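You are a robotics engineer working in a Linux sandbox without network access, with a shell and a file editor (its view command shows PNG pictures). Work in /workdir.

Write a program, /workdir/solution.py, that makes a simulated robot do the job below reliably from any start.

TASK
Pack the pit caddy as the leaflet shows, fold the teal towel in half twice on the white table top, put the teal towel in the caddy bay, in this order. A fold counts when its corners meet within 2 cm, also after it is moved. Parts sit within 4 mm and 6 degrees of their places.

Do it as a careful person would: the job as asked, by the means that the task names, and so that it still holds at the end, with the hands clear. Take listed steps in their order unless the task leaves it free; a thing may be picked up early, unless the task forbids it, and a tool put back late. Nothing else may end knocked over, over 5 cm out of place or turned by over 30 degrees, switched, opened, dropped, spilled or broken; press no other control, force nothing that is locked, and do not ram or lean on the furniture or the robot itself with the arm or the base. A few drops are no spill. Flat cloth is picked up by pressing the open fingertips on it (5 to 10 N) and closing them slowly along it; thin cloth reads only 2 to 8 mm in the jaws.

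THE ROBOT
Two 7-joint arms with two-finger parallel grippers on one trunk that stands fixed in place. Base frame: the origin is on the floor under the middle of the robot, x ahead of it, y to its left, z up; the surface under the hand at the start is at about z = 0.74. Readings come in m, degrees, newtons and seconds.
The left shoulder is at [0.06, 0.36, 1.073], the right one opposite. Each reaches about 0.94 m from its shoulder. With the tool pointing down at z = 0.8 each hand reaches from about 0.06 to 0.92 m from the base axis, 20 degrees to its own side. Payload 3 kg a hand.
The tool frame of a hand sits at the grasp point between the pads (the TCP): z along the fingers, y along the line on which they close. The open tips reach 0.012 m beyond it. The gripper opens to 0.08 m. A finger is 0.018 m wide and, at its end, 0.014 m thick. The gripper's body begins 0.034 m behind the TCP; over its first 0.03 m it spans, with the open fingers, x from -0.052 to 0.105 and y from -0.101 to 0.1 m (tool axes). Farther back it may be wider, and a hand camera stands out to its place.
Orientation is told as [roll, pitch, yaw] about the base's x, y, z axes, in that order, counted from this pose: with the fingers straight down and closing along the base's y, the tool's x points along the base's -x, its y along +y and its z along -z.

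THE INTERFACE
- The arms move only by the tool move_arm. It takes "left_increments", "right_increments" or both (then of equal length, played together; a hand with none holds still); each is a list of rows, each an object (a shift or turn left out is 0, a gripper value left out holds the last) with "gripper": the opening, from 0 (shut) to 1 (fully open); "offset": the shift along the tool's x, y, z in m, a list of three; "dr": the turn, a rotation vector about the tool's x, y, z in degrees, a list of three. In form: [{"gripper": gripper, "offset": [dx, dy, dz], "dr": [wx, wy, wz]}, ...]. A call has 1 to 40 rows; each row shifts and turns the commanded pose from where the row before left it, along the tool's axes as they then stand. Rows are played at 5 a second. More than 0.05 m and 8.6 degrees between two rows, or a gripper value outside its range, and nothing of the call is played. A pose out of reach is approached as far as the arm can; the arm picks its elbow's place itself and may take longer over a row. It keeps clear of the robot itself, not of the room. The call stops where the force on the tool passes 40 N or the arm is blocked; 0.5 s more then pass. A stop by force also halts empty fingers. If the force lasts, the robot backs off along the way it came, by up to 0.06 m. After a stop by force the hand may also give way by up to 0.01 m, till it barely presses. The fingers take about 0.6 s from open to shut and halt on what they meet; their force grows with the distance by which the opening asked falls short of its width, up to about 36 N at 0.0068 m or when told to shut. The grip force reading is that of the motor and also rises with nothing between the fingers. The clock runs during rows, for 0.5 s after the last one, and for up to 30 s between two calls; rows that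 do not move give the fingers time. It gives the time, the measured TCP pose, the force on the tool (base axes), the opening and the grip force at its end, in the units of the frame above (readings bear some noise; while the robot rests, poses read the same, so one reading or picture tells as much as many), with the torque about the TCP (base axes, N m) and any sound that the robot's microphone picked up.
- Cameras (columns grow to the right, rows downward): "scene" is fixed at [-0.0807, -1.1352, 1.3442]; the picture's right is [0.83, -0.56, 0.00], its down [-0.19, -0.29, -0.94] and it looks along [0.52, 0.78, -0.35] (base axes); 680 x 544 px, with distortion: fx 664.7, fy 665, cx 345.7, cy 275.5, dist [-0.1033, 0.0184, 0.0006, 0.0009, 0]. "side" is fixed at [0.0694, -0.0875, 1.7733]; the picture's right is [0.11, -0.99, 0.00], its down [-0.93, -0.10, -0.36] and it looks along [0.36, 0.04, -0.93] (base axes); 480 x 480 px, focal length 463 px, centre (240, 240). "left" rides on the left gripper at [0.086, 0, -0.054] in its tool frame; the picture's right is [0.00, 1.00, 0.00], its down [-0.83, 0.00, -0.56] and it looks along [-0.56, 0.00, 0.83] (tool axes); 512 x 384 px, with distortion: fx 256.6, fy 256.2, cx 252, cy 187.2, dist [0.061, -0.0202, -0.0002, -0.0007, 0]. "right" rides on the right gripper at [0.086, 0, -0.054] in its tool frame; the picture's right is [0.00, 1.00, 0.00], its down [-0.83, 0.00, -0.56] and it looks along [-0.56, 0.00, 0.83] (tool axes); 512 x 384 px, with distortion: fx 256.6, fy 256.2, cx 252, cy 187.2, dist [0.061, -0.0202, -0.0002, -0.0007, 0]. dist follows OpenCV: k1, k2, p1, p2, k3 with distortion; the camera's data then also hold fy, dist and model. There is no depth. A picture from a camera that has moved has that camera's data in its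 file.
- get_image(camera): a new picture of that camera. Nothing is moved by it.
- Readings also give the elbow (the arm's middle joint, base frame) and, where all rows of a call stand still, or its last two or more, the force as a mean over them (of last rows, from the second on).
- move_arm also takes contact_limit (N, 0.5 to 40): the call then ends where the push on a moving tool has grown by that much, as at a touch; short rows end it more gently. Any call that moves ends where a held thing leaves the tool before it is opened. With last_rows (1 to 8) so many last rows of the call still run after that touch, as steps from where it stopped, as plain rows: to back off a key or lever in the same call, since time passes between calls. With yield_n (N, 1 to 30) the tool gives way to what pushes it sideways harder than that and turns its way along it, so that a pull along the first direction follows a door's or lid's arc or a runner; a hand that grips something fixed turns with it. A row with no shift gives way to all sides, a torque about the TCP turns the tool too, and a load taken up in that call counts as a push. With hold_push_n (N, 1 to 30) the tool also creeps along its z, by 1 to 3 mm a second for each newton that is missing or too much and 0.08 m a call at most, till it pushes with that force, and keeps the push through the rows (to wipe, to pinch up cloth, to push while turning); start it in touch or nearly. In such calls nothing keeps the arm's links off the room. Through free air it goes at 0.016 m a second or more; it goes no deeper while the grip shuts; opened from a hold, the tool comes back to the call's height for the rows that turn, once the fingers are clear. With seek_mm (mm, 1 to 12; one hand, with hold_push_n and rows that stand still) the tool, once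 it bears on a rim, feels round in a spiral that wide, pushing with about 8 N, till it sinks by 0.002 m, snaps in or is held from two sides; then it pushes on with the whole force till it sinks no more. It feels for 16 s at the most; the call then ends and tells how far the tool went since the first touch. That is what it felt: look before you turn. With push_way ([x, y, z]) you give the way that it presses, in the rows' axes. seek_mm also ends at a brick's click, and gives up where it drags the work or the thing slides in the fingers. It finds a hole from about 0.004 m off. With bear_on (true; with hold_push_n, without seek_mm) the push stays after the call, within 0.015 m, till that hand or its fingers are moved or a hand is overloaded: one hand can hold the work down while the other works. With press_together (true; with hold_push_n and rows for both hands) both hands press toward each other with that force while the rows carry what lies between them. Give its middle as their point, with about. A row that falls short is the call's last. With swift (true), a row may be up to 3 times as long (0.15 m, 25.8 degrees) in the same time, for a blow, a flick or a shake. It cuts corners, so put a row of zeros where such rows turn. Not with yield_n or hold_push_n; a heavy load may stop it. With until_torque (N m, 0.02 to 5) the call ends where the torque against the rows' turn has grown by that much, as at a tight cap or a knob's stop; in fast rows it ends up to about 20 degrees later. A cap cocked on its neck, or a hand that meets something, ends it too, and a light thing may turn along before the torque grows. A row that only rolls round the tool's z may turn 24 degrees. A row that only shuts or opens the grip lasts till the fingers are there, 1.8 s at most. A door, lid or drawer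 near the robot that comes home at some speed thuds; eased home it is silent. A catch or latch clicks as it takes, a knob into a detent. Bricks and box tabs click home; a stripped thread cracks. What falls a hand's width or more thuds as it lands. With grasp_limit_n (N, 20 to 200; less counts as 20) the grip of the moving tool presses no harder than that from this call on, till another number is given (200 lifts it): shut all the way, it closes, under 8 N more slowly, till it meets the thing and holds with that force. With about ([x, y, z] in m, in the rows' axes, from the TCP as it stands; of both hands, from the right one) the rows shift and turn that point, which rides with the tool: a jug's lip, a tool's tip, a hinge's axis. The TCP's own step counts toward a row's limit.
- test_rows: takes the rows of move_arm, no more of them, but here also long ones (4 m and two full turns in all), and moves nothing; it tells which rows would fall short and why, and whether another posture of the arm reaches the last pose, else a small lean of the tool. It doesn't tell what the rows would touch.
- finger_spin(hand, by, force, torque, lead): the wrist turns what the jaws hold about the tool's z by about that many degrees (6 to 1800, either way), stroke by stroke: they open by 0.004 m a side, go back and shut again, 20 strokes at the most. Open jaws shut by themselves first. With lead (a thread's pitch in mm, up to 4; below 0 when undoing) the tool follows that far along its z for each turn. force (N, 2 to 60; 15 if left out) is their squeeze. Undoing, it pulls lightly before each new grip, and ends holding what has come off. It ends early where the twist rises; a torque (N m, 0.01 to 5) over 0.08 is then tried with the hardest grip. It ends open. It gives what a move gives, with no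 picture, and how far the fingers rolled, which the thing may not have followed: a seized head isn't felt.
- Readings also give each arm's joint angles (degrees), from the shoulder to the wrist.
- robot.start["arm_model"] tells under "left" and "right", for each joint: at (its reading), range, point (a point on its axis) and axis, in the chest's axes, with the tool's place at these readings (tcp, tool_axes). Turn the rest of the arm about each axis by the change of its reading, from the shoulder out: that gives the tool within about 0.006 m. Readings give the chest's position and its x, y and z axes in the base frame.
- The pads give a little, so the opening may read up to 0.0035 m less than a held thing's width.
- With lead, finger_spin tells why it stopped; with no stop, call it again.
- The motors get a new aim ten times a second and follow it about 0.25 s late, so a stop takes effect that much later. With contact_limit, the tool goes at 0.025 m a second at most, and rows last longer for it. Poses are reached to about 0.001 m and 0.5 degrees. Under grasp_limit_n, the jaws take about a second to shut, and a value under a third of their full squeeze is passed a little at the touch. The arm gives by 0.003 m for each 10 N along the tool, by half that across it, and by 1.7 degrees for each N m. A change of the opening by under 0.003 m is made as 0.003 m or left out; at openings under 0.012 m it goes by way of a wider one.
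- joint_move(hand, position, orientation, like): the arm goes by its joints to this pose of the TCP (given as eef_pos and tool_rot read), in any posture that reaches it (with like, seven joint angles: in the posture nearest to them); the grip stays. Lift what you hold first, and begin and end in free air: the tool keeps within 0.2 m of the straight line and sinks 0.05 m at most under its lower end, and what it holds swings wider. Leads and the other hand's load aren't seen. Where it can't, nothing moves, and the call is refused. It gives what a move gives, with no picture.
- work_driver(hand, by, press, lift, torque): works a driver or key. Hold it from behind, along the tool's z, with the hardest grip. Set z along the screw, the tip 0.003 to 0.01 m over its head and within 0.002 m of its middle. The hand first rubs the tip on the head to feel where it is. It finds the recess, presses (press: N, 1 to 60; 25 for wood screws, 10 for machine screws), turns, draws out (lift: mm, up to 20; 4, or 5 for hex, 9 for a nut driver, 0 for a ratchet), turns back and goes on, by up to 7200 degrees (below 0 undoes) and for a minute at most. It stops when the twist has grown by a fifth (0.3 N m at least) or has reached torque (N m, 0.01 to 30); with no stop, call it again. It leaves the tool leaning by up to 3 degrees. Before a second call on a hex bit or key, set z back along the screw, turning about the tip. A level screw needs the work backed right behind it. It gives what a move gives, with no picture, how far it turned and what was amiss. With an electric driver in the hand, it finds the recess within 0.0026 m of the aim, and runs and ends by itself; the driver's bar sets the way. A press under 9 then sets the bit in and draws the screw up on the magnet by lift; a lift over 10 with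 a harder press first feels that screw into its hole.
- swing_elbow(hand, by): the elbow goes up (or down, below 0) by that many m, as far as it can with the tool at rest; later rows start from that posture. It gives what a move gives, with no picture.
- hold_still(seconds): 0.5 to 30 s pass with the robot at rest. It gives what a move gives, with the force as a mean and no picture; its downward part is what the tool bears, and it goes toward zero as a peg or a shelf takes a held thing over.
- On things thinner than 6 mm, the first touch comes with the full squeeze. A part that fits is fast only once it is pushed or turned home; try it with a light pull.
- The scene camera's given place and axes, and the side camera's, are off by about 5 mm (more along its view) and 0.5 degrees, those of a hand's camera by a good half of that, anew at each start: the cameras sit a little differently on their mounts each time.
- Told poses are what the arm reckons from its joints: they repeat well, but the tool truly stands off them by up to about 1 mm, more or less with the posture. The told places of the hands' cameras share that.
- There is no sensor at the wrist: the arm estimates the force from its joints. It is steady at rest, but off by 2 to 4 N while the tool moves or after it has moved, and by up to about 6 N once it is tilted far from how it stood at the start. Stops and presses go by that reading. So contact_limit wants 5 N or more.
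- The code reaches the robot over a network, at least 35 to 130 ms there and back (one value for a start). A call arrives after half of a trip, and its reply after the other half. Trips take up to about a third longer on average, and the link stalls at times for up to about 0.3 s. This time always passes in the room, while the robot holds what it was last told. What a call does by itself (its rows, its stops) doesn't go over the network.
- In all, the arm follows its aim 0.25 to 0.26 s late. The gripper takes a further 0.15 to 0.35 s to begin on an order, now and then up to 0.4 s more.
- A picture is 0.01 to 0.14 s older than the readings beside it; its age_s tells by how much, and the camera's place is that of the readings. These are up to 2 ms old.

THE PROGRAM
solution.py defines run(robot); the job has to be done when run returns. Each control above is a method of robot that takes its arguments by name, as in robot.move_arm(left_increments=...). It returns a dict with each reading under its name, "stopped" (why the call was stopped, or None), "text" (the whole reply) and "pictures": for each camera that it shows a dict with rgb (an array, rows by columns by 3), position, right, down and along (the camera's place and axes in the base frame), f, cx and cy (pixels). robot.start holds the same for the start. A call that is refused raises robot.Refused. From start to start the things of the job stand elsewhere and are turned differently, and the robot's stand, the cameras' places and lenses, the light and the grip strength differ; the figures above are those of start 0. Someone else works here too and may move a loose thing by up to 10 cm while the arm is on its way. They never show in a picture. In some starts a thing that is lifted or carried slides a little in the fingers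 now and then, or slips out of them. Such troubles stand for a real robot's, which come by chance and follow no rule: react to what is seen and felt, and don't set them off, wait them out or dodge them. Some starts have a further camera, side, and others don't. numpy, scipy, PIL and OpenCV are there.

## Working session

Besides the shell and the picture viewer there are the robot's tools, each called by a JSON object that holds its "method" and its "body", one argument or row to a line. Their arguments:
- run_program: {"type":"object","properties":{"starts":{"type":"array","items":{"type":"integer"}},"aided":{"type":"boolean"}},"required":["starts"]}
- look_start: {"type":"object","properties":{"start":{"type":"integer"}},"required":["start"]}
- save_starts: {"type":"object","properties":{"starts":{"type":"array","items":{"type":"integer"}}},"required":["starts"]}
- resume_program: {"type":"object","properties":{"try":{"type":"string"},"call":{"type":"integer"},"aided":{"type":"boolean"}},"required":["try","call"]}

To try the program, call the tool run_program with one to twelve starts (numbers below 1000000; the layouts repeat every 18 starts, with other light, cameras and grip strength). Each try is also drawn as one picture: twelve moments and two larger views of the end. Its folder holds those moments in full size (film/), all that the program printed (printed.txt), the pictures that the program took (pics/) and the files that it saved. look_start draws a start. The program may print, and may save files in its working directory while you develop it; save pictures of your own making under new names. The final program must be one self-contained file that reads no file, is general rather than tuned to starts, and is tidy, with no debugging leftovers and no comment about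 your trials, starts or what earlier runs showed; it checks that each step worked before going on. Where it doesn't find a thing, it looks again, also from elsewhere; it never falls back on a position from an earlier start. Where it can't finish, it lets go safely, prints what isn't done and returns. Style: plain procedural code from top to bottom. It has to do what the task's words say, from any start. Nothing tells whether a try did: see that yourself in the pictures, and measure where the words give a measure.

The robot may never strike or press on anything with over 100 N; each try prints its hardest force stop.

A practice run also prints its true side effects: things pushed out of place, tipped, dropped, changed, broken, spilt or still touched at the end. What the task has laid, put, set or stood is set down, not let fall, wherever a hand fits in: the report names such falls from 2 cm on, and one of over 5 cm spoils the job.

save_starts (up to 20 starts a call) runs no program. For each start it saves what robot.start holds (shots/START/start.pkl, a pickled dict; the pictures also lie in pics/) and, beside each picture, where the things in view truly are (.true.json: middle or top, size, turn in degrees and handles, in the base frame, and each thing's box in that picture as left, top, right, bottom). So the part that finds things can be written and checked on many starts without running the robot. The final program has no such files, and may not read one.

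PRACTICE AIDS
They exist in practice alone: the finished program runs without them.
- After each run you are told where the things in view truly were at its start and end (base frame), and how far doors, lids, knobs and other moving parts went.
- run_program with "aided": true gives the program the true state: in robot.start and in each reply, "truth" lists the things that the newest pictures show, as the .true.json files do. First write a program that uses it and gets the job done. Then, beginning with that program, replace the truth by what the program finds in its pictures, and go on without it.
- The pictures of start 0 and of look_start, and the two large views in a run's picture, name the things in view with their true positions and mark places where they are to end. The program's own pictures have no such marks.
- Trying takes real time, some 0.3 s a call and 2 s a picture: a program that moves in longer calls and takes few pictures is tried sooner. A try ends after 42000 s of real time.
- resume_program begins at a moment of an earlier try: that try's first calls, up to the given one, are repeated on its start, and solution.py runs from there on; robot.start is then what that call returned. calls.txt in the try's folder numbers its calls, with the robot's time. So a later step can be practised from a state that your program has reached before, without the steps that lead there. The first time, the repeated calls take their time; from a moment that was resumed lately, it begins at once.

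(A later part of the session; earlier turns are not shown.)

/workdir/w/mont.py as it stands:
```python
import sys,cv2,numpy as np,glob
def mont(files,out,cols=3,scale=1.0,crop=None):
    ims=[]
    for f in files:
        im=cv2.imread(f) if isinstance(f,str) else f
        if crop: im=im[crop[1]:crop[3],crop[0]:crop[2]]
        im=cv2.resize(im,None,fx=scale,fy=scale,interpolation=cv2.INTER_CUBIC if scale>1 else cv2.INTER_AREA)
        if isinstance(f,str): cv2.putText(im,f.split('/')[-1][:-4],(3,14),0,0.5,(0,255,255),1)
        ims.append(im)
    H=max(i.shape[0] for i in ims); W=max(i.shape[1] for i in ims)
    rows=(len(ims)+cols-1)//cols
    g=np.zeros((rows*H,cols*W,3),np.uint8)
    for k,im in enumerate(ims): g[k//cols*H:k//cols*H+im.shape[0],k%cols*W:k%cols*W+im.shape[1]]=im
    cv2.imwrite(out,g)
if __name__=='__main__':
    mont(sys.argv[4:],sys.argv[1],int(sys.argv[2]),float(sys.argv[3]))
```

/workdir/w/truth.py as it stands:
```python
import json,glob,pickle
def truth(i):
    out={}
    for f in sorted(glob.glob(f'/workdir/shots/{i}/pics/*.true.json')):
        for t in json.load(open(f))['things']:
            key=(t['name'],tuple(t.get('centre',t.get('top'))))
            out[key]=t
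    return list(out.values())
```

View /workdir/w/a.png

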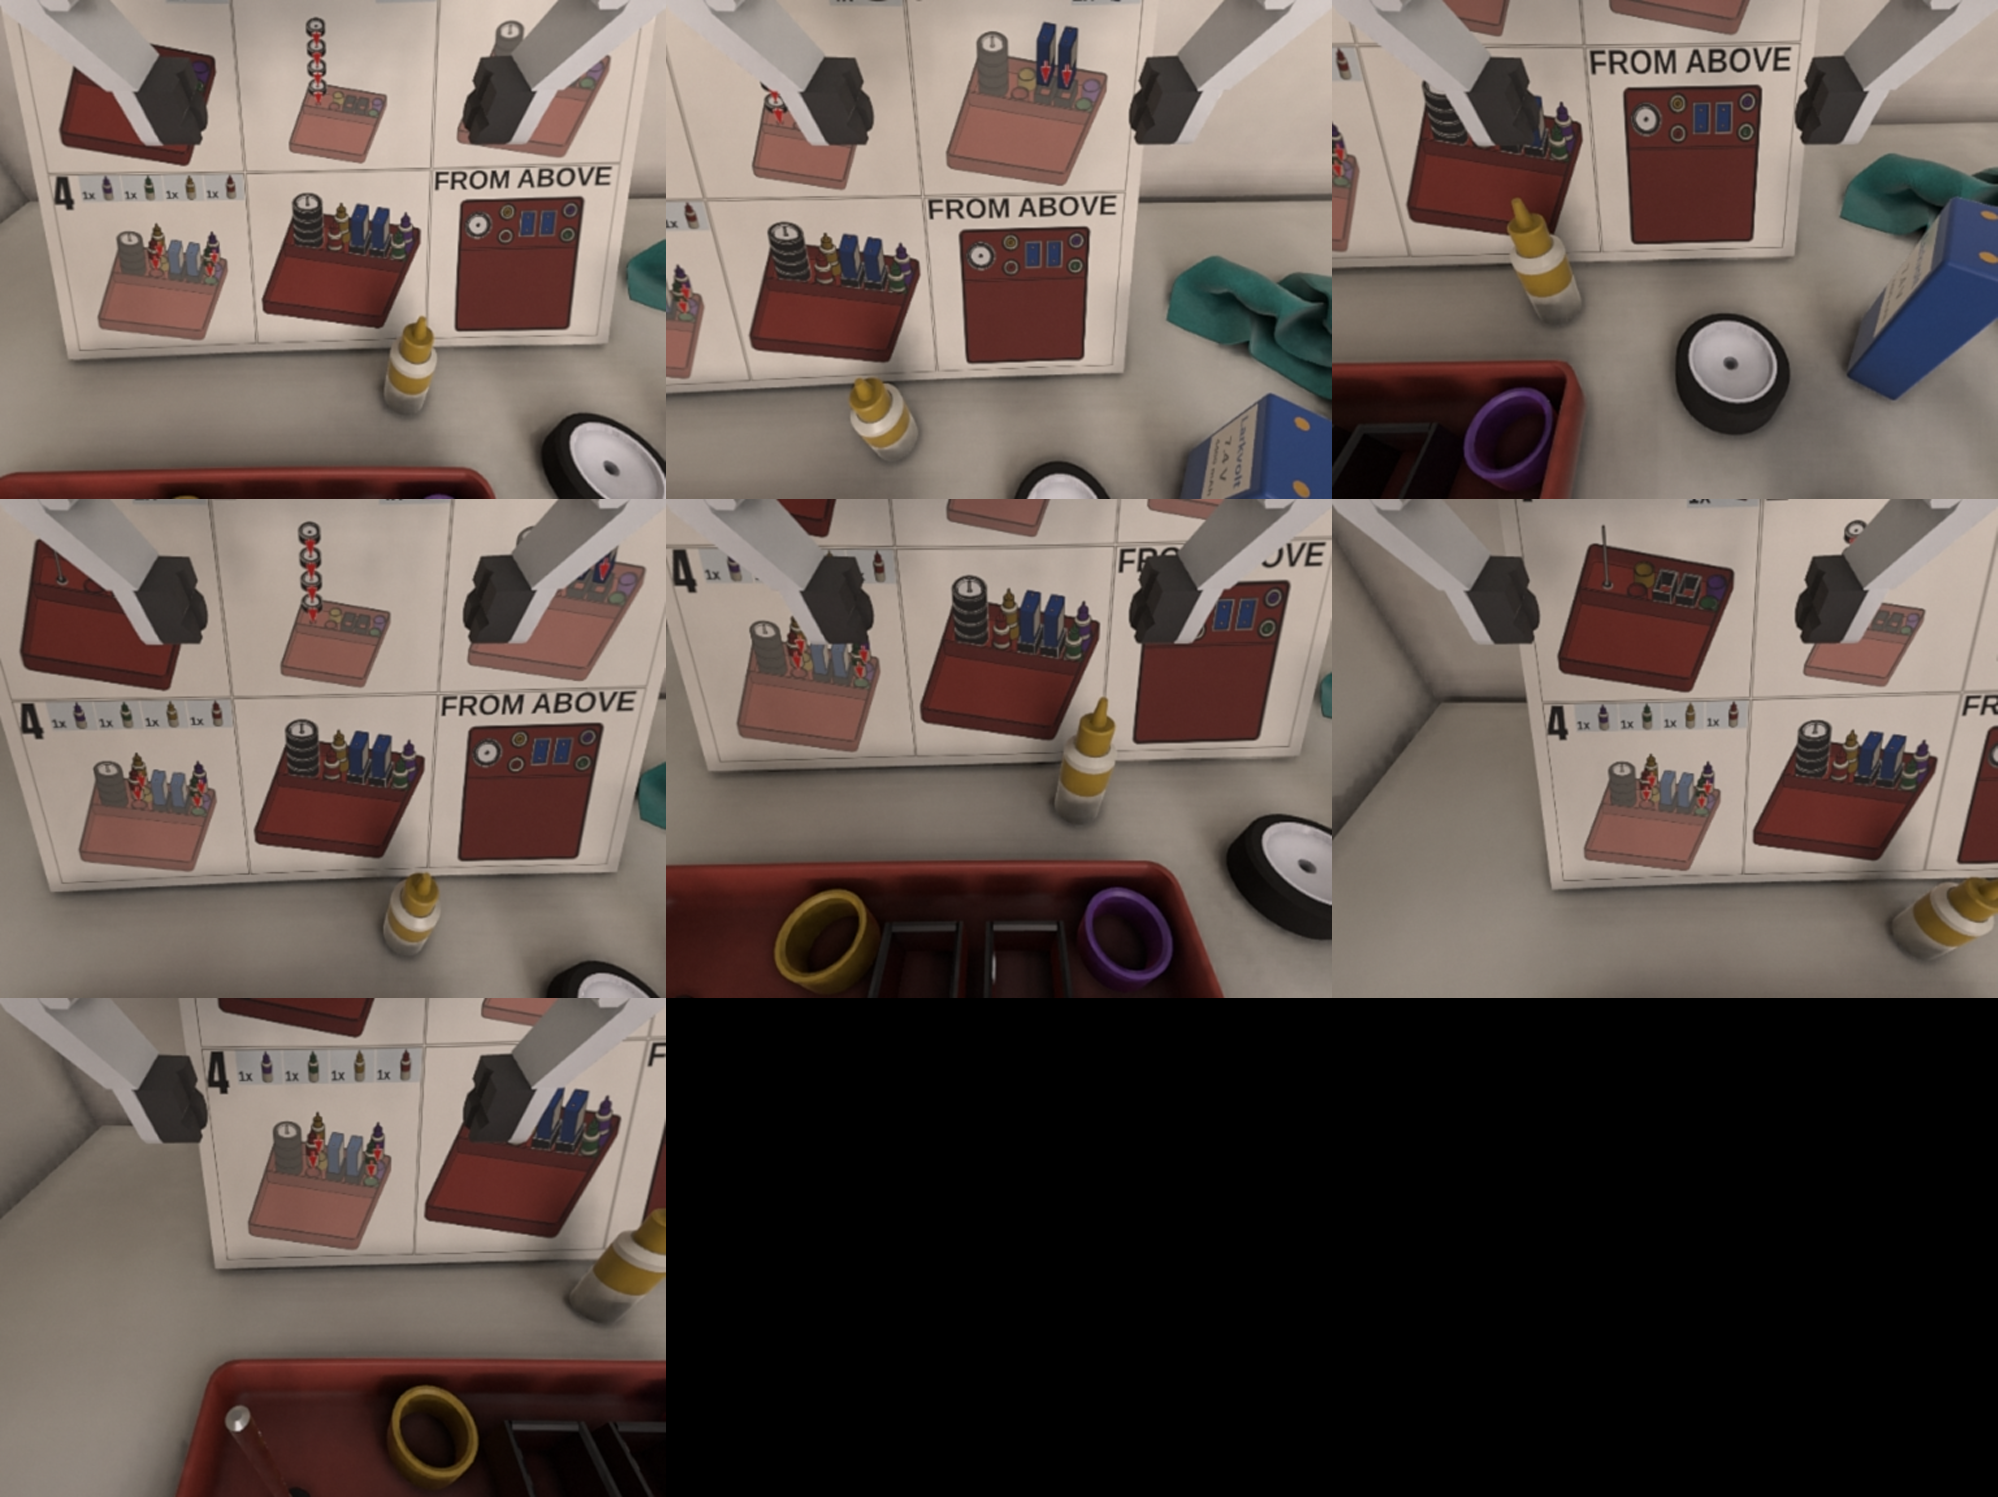

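View /workdir/w/b.png

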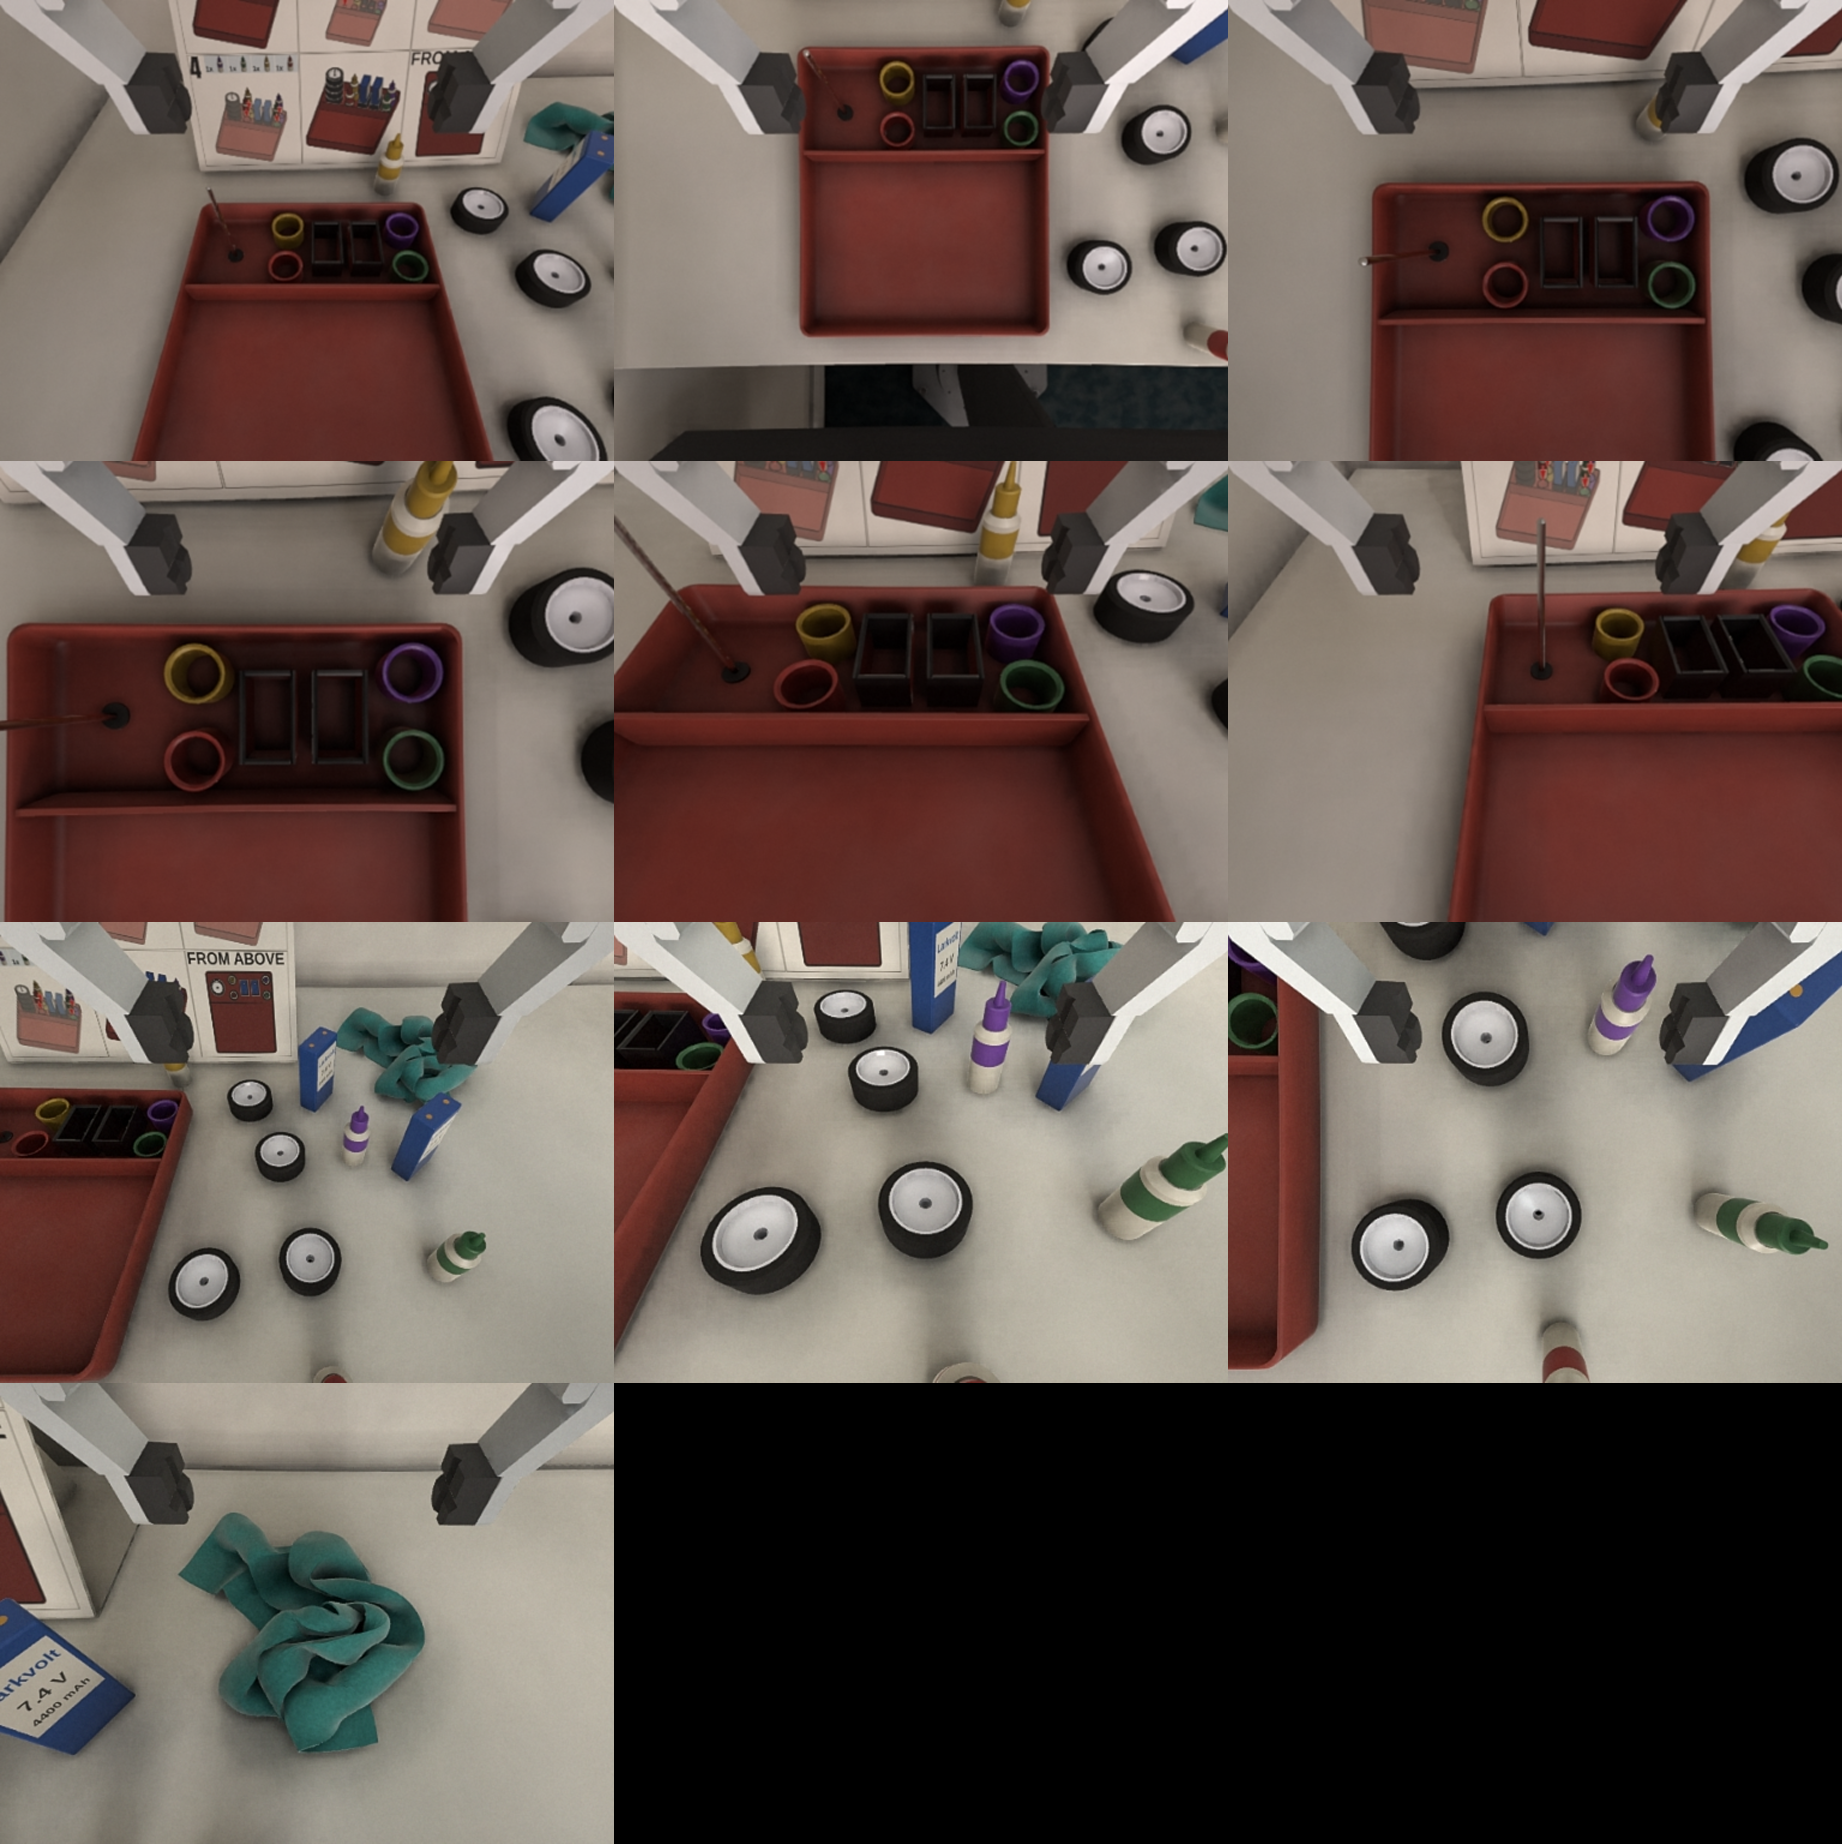

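```bash
cd /workdir; cat > w/cam.py <<'E'
import numpy as np, cv2, json
def load(path):
    c=json.load(open(path[:-4]+'.json'))
    for k in ('position','right','down','along'): c[k]=np.array(c[k],float)
    c['rgb']=cv2.imread(path)[:,:,::-1].copy()
    return c
def axes(c): return np.array([c['right'],c['down'],c['along']])
def project(c,P):
    P=np.asarray(P,float); q=(P-c['position'])@axes(c).T
    x=q[...,0]/q[...,2]; y=q[...,1]/q[...,2]
    k1,k2,p1,p2,k3=c.get('dist',[0]*5); r=x*x+y*y; s=1+r*(k1+r*(k2+r*k3))
    return np.stack([c['f']*(x*s+2*p1*x*y+p2*(r+2*x*x))+c['cx'],c.get('fy',c['f'])*(y*s+p1*(r+2*y*y)+2*p2*x*y)+c['cy']],-1)
def rays(c,uv):
    uv=np.asarray(uv,float); K=np.array([[c['f'],0,c['cx']],[0,c.get('fy',c['f']),c['cy']],[0,0,1]])
    n=cv2.undistortPoints(uv.reshape(-1,1,2),K,np.array(c.get('dist',[0]*5),float)).reshape(-1,2)
    d=np.c_[n,np.ones(len(n))]@axes(c)
    return (d/np.linalg.norm(d,axis=1,keepdims=True)).reshape(uv.shape[:-1]+(3,))
def onz(c,uv,z):
    d=rays(c,uv); return c['position']+d*((z-c['position'][2])/d[...,2:])
def tri(obs):
    A=np.zeros((3,3)); b=np.zeros(3)
    for c,uv in obs:
        d=rays(c,uv); M=np.eye(3)-np.outer(d,d); A+=M; b+=M@c['position']
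    return np.linalg.solve(A,b)
def top(c,x0,x1,y0,y1,z,res):
    xs=np.arange(x1,x0,-res); ys=np.arange(y1,y0,-res)
    P=np.stack(np.broadcast_arrays(xs[:,None],ys[None,:],z),-1)
    uv=project(c,P).astype(np.float32)
    return cv2.remap(c['rgb'],uv[...,0],uv[...,1],cv2.INTER_CUBIC)
E
python3 - <<'E'
import sys; sys.path.insert(0,'w')
from cam import *; from mont import *
d='runs/002_start0/pics/'
ims=[]
for z in (0.764,0.770,0.776):
  row=[]
  for n in ('026','028'):
    c=load(d+n+'_left.png')
    im=top(c,0.485,0.625,0.04,0.32,z,0.0003)
    im=(255*(im/255.)**0.6).astype(np.uint8)
    row.append(im)
  ims.append(((row[0].astype(int)+row[1])//2).astype(np.uint8)[:,:,::-1].copy())
  ims.append(row[0][:,:,::-1].copy())
mont(ims,'w/a.png',2,1)
c=cv2.imread('shots/3/pics/000_scene.png'); c2=cv2.imread('shots/2/pics/000_scene.png'); c3=cv2.imread('shots/1/pics/000_scene.png')
mont([c[20:240,320:520],c2[30:250,280:480],c3[0:220,330:530]],'w/b.png',3,3)
E
```

```text
(no output)
```

View /workdir/w/a.png

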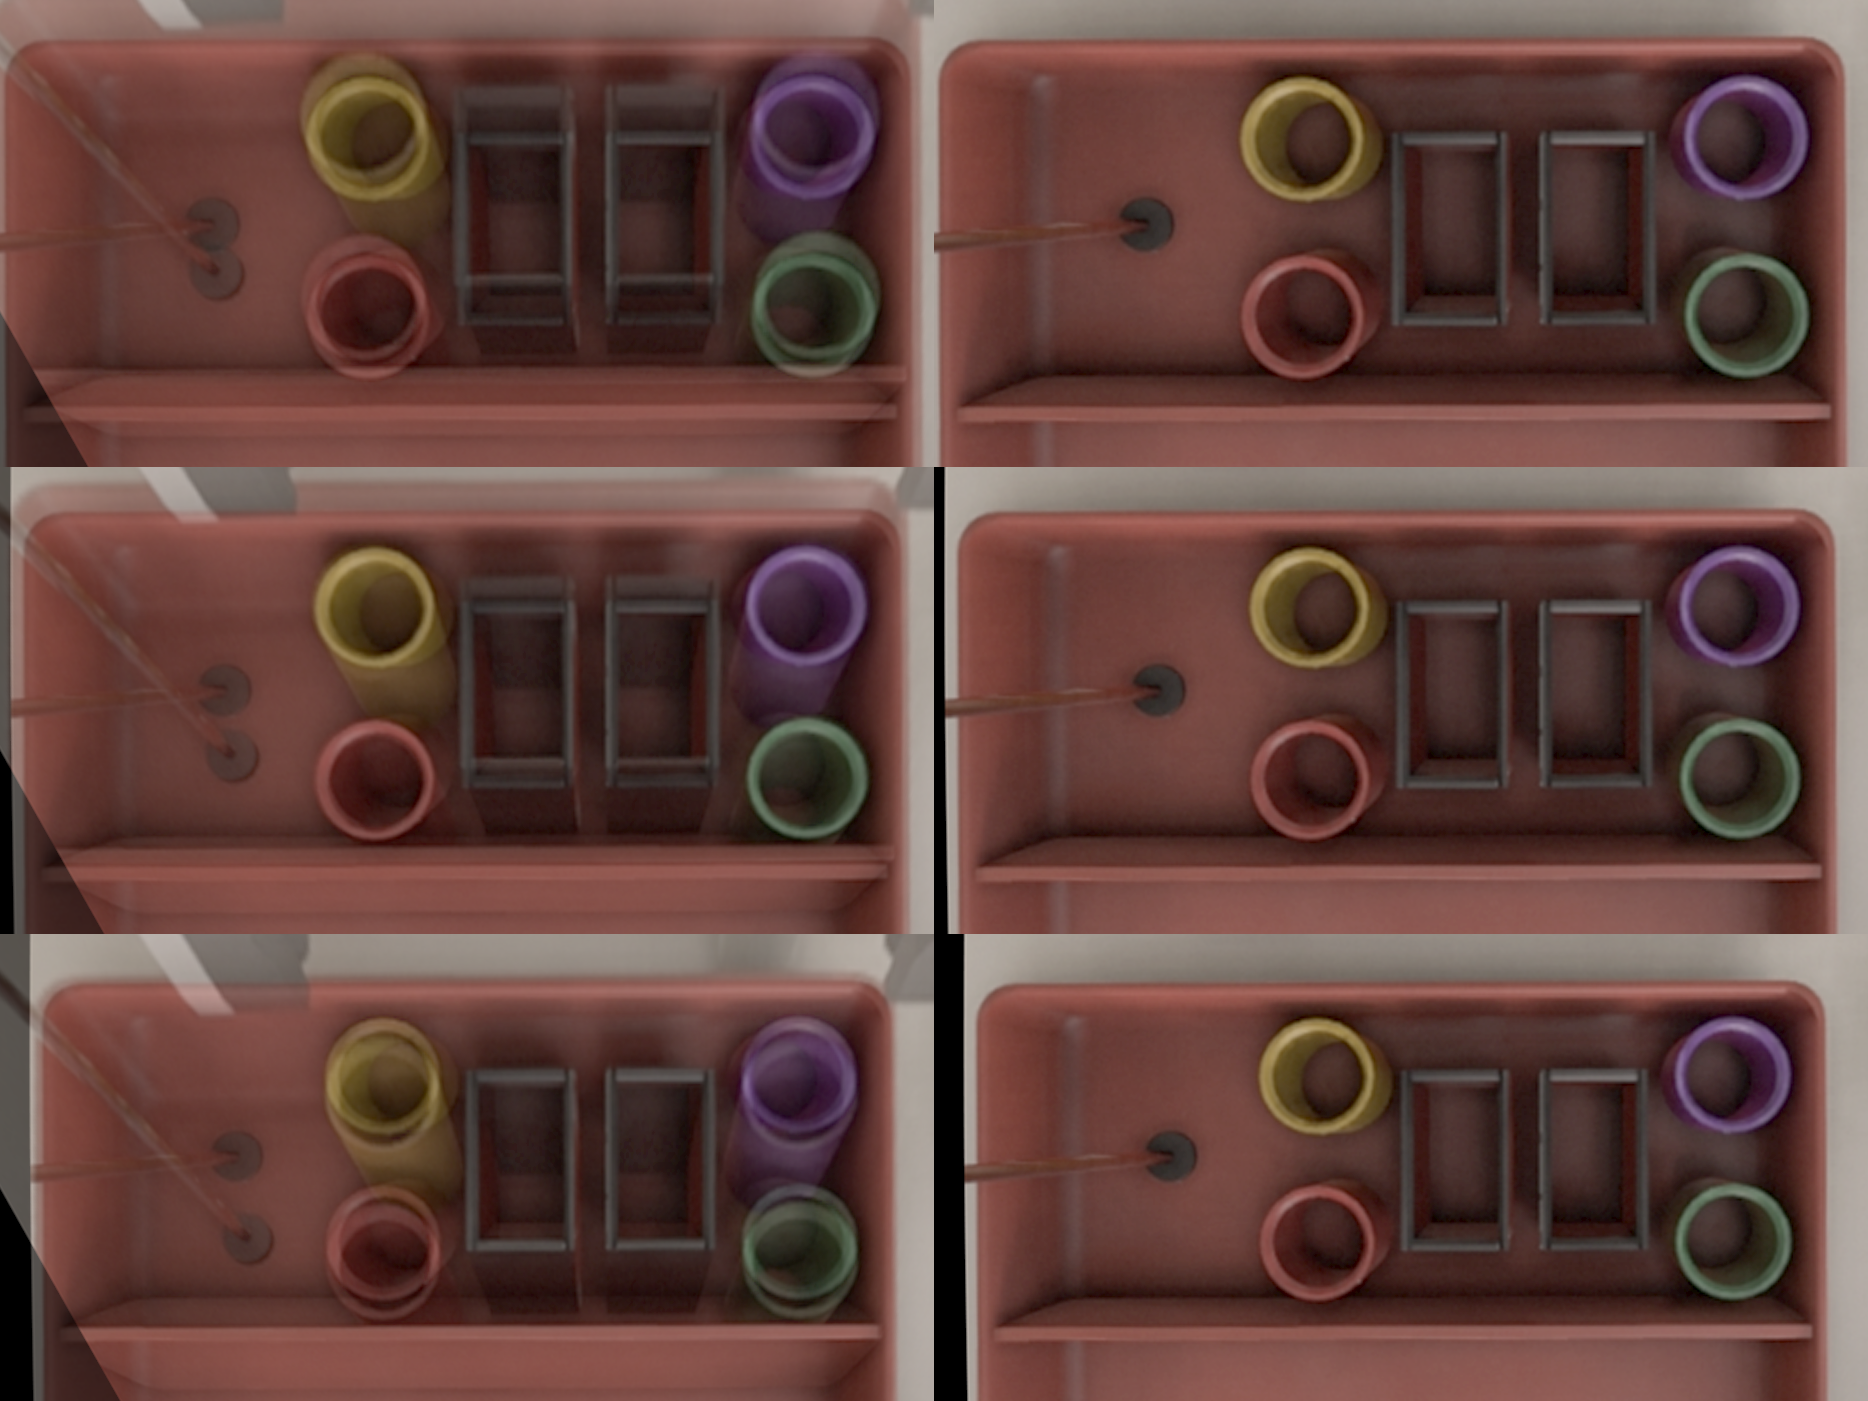

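View /workdir/w/b.png

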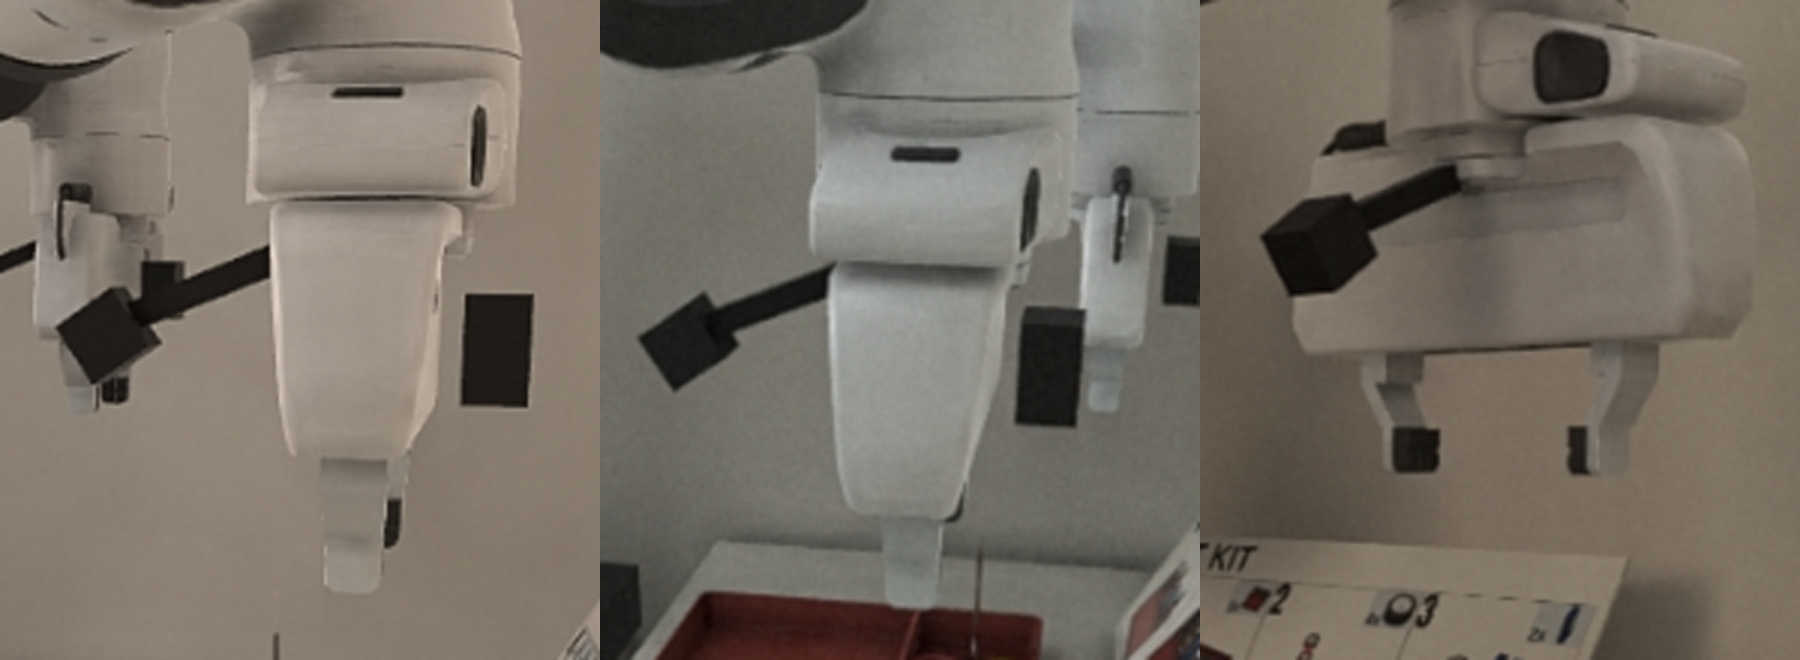

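```bash
cd /workdir
cat > solution.py <<'E'
import numpy as np, cv2, time
from scipy.spatial.transform import Rotation as Rot
R0=np.diag([-1.,1,-1])
def rot(r=0,p=0,y=0): return Rot.from_euler('xyz',[r,p,y],degrees=True).as_matrix()@R0
S={}
def pose(h):
    r=S['r']; return np.array(r[h+'_eef_pos']), rot(*r[h+'_tool_rot'])
def mk(p0,Ra,p,R,g=None,step=0.04):
    p=np.array(p,float)
    rv=Rot.from_matrix(Ra.T@R).as_rotvec()
    n=int(max(1,np.ceil(np.linalg.norm(p-p0)/step),np.ceil(np.degrees(np.linalg.norm(rv))/8)))
    rows=[]
    for i in range(n):
        Ri=Ra@Rot.from_rotvec(rv*i/n).as_matrix()
        row=dict(offset=(Ri.T@(p-p0)/n).tolist(),dr=np.degrees(rv/n).tolist())
        if g is not None: row['gripper']=g
        rows.append(row)
    return rows
def go(robot,h,p,R,g=None,step=0.04,**kw):
    rows=mk(*pose(h),p,R,g,step)
    t=time.time()
    S['r']=r=robot.move_arm(**{h+'_increments':rows},**kw)
    print('go',h,np.round(p,4),'->',r[h+'_eef_pos'],r[h+'_tool_rot'],r['stopped'],r['t'],r[h+'_joint angles'],r[h+'_force'],r[h+'_gripper_width'],round(time.time()-t,2))
    return r
def run(robot):
    S['r']=robot.start
    h='left'
    go(robot,h,[0.45,0.1,1.0],rot())
    for i in range(3):
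        S['r']=r=robot.move_arm(left_increments=[{}]); print(r['t'],r[h+'_eef_pos'],r[h+'_tool_rot'])
    for i in range(3): go(robot,h,[0.45,0.1,1.0],rot())
    for i in range(6):
        S['r']=r=robot.move_arm(left_increments=[{'offset':[0,0.0005,0]}]); print(r['t'],r[h+'_eef_pos'],r[h+'_tool_rot'])
    for i in range(6):
        S['r']=r=robot.move_arm(left_increments=[{'offset':[0,0.1*(-1)**i/4,0]}]*4); print(r['t'],r[h+'_eef_pos'],r[h+'_tool_rot'])
    for p,R in (([0.55,0.27,0.9],rot(0,38,90)),([0.55,0.27,0.9],rot(0,38,150)),([0.6,-0.3,0.8],rot(0,38,0)),([0.5,0.1,0.9],rot(0,0,0))):
        r=robot.test_rows(left_increments=mk(*pose(h),p,R)); print({k:v for k,v in r.items() if k!='truth'})
    r=robot.joint_move(hand='left',position=[0.55,0.27,0.95],orientation=[0,38,90]); S['r']=r; print(r['text'])
    go(robot,h,[0.55,0.27,0.95],rot(0,38,90))
    go(robot,h,[0.55,0.27,0.90],rot(0,38,90)); robot.get_image(camera='left')
    go(robot,h,[0.55,0.27,0.88],rot(0,38,90)); robot.get_image(camera='left')
    go(robot,h,[0.55,0.30,0.88],rot(0,38,90)); robot.get_image(camera='left')
    go(robot,h,[0.52,0.27,0.88],rot(0,38,90)); robot.get_image(camera='left')
    robot.get_image(camera='scene')
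    go(robot,h,[0.45,0.2,1.0],rot(0,0,0))
    go(robot,h,[0.401,-0.104,0.9],rot(0,0,0))
    go(robot,h,[0.401,-0.104,0.9],rot(0,38,90))
    go(robot,h,[0.401,-0.104,0.80],rot(0,38,90)); robot.get_image(camera='left')
    go(robot,h,[0.401,-0.104,0.766],rot(0,38,90),contact_limit=8); robot.get_image(camera='left')
    S['r']=r=robot.move_arm(left_increments=[{'gripper':0}]); print(r['text'])
    go(robot,h,[0.401,-0.104,0.9],rot(0,38,90)); print(robot.get_image(camera='left')['truth'])
    go(robot,h,[0.55,0.268,0.9],rot(0,38,90)); print(robot.get_image(camera='left')['truth'])
    robot.get_image(camera='scene')
    go(robot,'right',[0.45,-0.0,0.92],rot(0,0,60)); robot.get_image(camera='right')
E
```

```text
(no output)
```

{"method": "run_program", "body": {
  "starts": [0],
  "aided": true
}}

```text
start 0: the program ran to its end; ended at 51 s after 49 calls; force stops 0; side effects: pit wheel0 is still touched; picture: runs/003_start0/film.png
truly, at the start (base frame, m): white dish wheel middle [0.401, -0.104, 0.752], turned -163.0 degrees; white dish wheel middle [0.381, -0.009, 0.752], turned -73.0 degrees; white dish wheel middle [0.522, -0.069, 0.752], turned 60.0 degrees; white dish wheel middle [0.614, -0.023, 0.752], turned -75.0 degrees; red oil bottle middle [0.305, -0.12, 0.784], turned 99.0 degrees; yellow oil bottle middle [0.663, 0.083, 0.784], turned 179.0 degrees; green oil bottle middle [0.4, -0.232, 0.784], turned -148.0 degrees; purple oil bottle middle [0.53, -0.155, 0.784], turned -168.0 degrees; short race pack middle [0.52, -0.224, 0.788], turned -136.0 degrees; short race pack middle [0.629, -0.112, 0.788], turned -123.0 degrees; teal towel middle [0.697, -0.257, 0.759], its own corners [[0.663, -0.213, 0.744], [0.61, -0.301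, 0.741], [0.785, -0.3, 0.741], [0.756, -0.135, 0.741]], 24% lying open; white table top top [0.6, -0.25, 0.74], turned -90.0 degrees; caddy bay top [0.408, 0.18, 0.744], turned -90.0 degrees; leaflet middle [0.795, 0.13, 0.873], turned -88.0 degrees; pit caddy middle [0.46, 0.18, 0.799], turned -90.0 degrees; yellow club t-shirt middle [0.475, -0.608, 0.776], its own corners (two of the hem, then the upper outer ends) [[0.396, -0.607, 0.742], [0.468, -0.597, 0.742], [0.522, -0.7, 0.741], [0.42, -0.525, 0.741]], the middle of its top edge [0.556, -0.62, 0.745], 19% lying open
truly, at the end (base frame, m): white dish wheel middle [0.55, 0.267, 0.886], turned -164.0 degrees; white dish wheel middle [0.381, -0.009, 0.752], turned -73.0 degrees; white dish wheel middle [0.522, -0.069, 0.752], turned 60.0 degrees; white dish wheel middle [0.614, -0.023, 0.752], turned -75.0 degrees; red oil bottle middle [0.305, -0.12, 0.784], turned 99.0 degrees; yellow oil bottle middle [0.663, 0.083, 0.784], turned 179.0 degrees; green oil bottle middle [0.4, -0.232, 0.784], turned -148.0 degrees; purple oil bottle middle [0.53, -0.155, 0.784], turned -168.0 degrees; short race pack middle [0.52, -0.224, 0.788], turned -136.0 degrees; short race pack middle [0.629, -0.112, 0.788], turned -123.0 degrees; teal towel middle [0.697, -0.257, 0.759], its own corners [[0.663, -0.213, 0.744], [0.61, -0.301, 0.741], [0.785, -0.3, 0.741], [0.756, -0.135, 0.741]], 24% lying open; white table top top [0.6, -0.25, 0.74], turned -90.0 degrees; caddy bay top [0.408, 0.18, 0.744], turned -90.0 degrees; pit caddy middle [0.46, 0.18, 0.799], turned -90.0 degrees; leaflet middle [0.795, 0.13, 0.873], turned -88.0 degrees
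tilt': 0, 'foot_top_z': [0.74, 0.765]}, {'name': 'white dish wheel', 'centre': [0.522, -0.069, 0.752], 'size': [0.058, 0.057, 0.025], 'yaw': 60.0, 'tilt': 0, 'foot_top_z': [0.74, 0.765]}, {'name': 'white dish wheel', 'centre': [0.614, -0.023, 0.752], 'size': [0.058, 0.057, 0.025], 'yaw': -75.0, 'tilt': 0, 'foot_top_z': [0.74, 0.765]}, {'name': 'red oil bottle', 'centre': [0.305, -0.12, 0.784], 'size': [0.028, 0.028, 0.088], 'yaw': 99.0, 'tilt': 0, 'foot_top_z': [0.74, 0.828]}, {'name': 'yellow oil bottle', 'centre': [0.663, 0.083, 0.784], 'size': [0.028, 0.028, 0.088], 'yaw': 179.0, 'tilt': 0, 'foot_top_z': [0.74, 0.828]}, {'name': 'green oil bottle', 'centre': [0.4, -0.232, 0.784], 'size': [0.028, 0.028, 0.088], 'yaw': -148.0, 'tilt': 0, 'foot_top_z': [0.74, 0.828]}, {'name': 'purple oil bottle', 'centre': [0.53, -0.155, 0.784], 'size': [0.028, 0.028, 0.088], 'yaw': -168.0, 'tilt': 0, 'foot_top_z': [0.74, 0.828]}, {'name': 'short race pack', 'centre': [0.52, -0.224, 0.788], 'size': [0.025, 0.047, 0.096], 'yaw': -136.0, 'tilt': 0, 'foot_top_z': [0.74, 0.836]}, {'name': 'short race pack', 'centre': [0.629, -0.112, 0.788], 'size': [0.025, 0.047, 0.096], 'yaw': -123.0, 'tilt': 0, 'foot_top_z': [0.74, 0.836]}, {'name': 'teal towel', 'centre': [0.697, -0.257, 0.759], 'corners': [[0.599, -0.251, 0.768], [0.67, -0.337, 0.766], [0.801, -0.264, 0.751], [0.756, -0.135, 0.741]], 'top_z': 0.805, 'own_corners': [[0.663, -0.213, 0.744], [0.61, -0.301, 0.741], [0.785, -0.3, 0.741], [0.756, -0.135, 0.741]], 'lies_open': 0.24}, {'name': 'white table top', 'top': [0.6, -0.25, 0.74], 'size': [1.55, 0.65], 'yaw': -90.0}, {'name': 'caddy bay', 'top': [0.408, 0.18, 0.744], 'size': [0.244, 0.18], 'yaw': -90.0}, {'name': 'pit caddy', 'centre': [0.46, 0.18, 0.799], 'size': [0.256, 0.296, 0.118],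 'yaw': -90.0, 'tilt': 0, 'foot_top_z': [0.74, 0.858]}, {'name': 'leaflet', 'centre': [0.795, 0.13, 0.873], 'size': [0.42, 0.193, 0.265], 'yaw': -88.0, 'tilt': 0, 'foot_top_z': [0.74, 1.005]}, {'name': 'yellow club t-shirt', 'centre': [0.475, -0.608, 0.776], 'corners': [[0.379, -0.59, 0.751], [0.527, -0.713, 0.745], [0.566, -0.675, 0.757], [0.414, -0.505, 0.746]], 'top_z': 0.865, 'own_corners': [[0.396, -0.607, 0.742], [0.468, -0.597, 0.742], [0.522, -0.7, 0.741], [0.42, -0.525, 0.741]], 'lies_open': 0.19, 'neck': [0.556, -0.62, 0.745]}]
go right [ 0.45 -0.    0.92] -> [0.4492, 0.0003, 0.919] [0.1, 0.0, 60.1] None 50.6 [20.7, 10.6, 22.0, 130.8, -6.0, 39.6, -13.0] [0.2, -1.7, 1.8] 0.08 2.41
```

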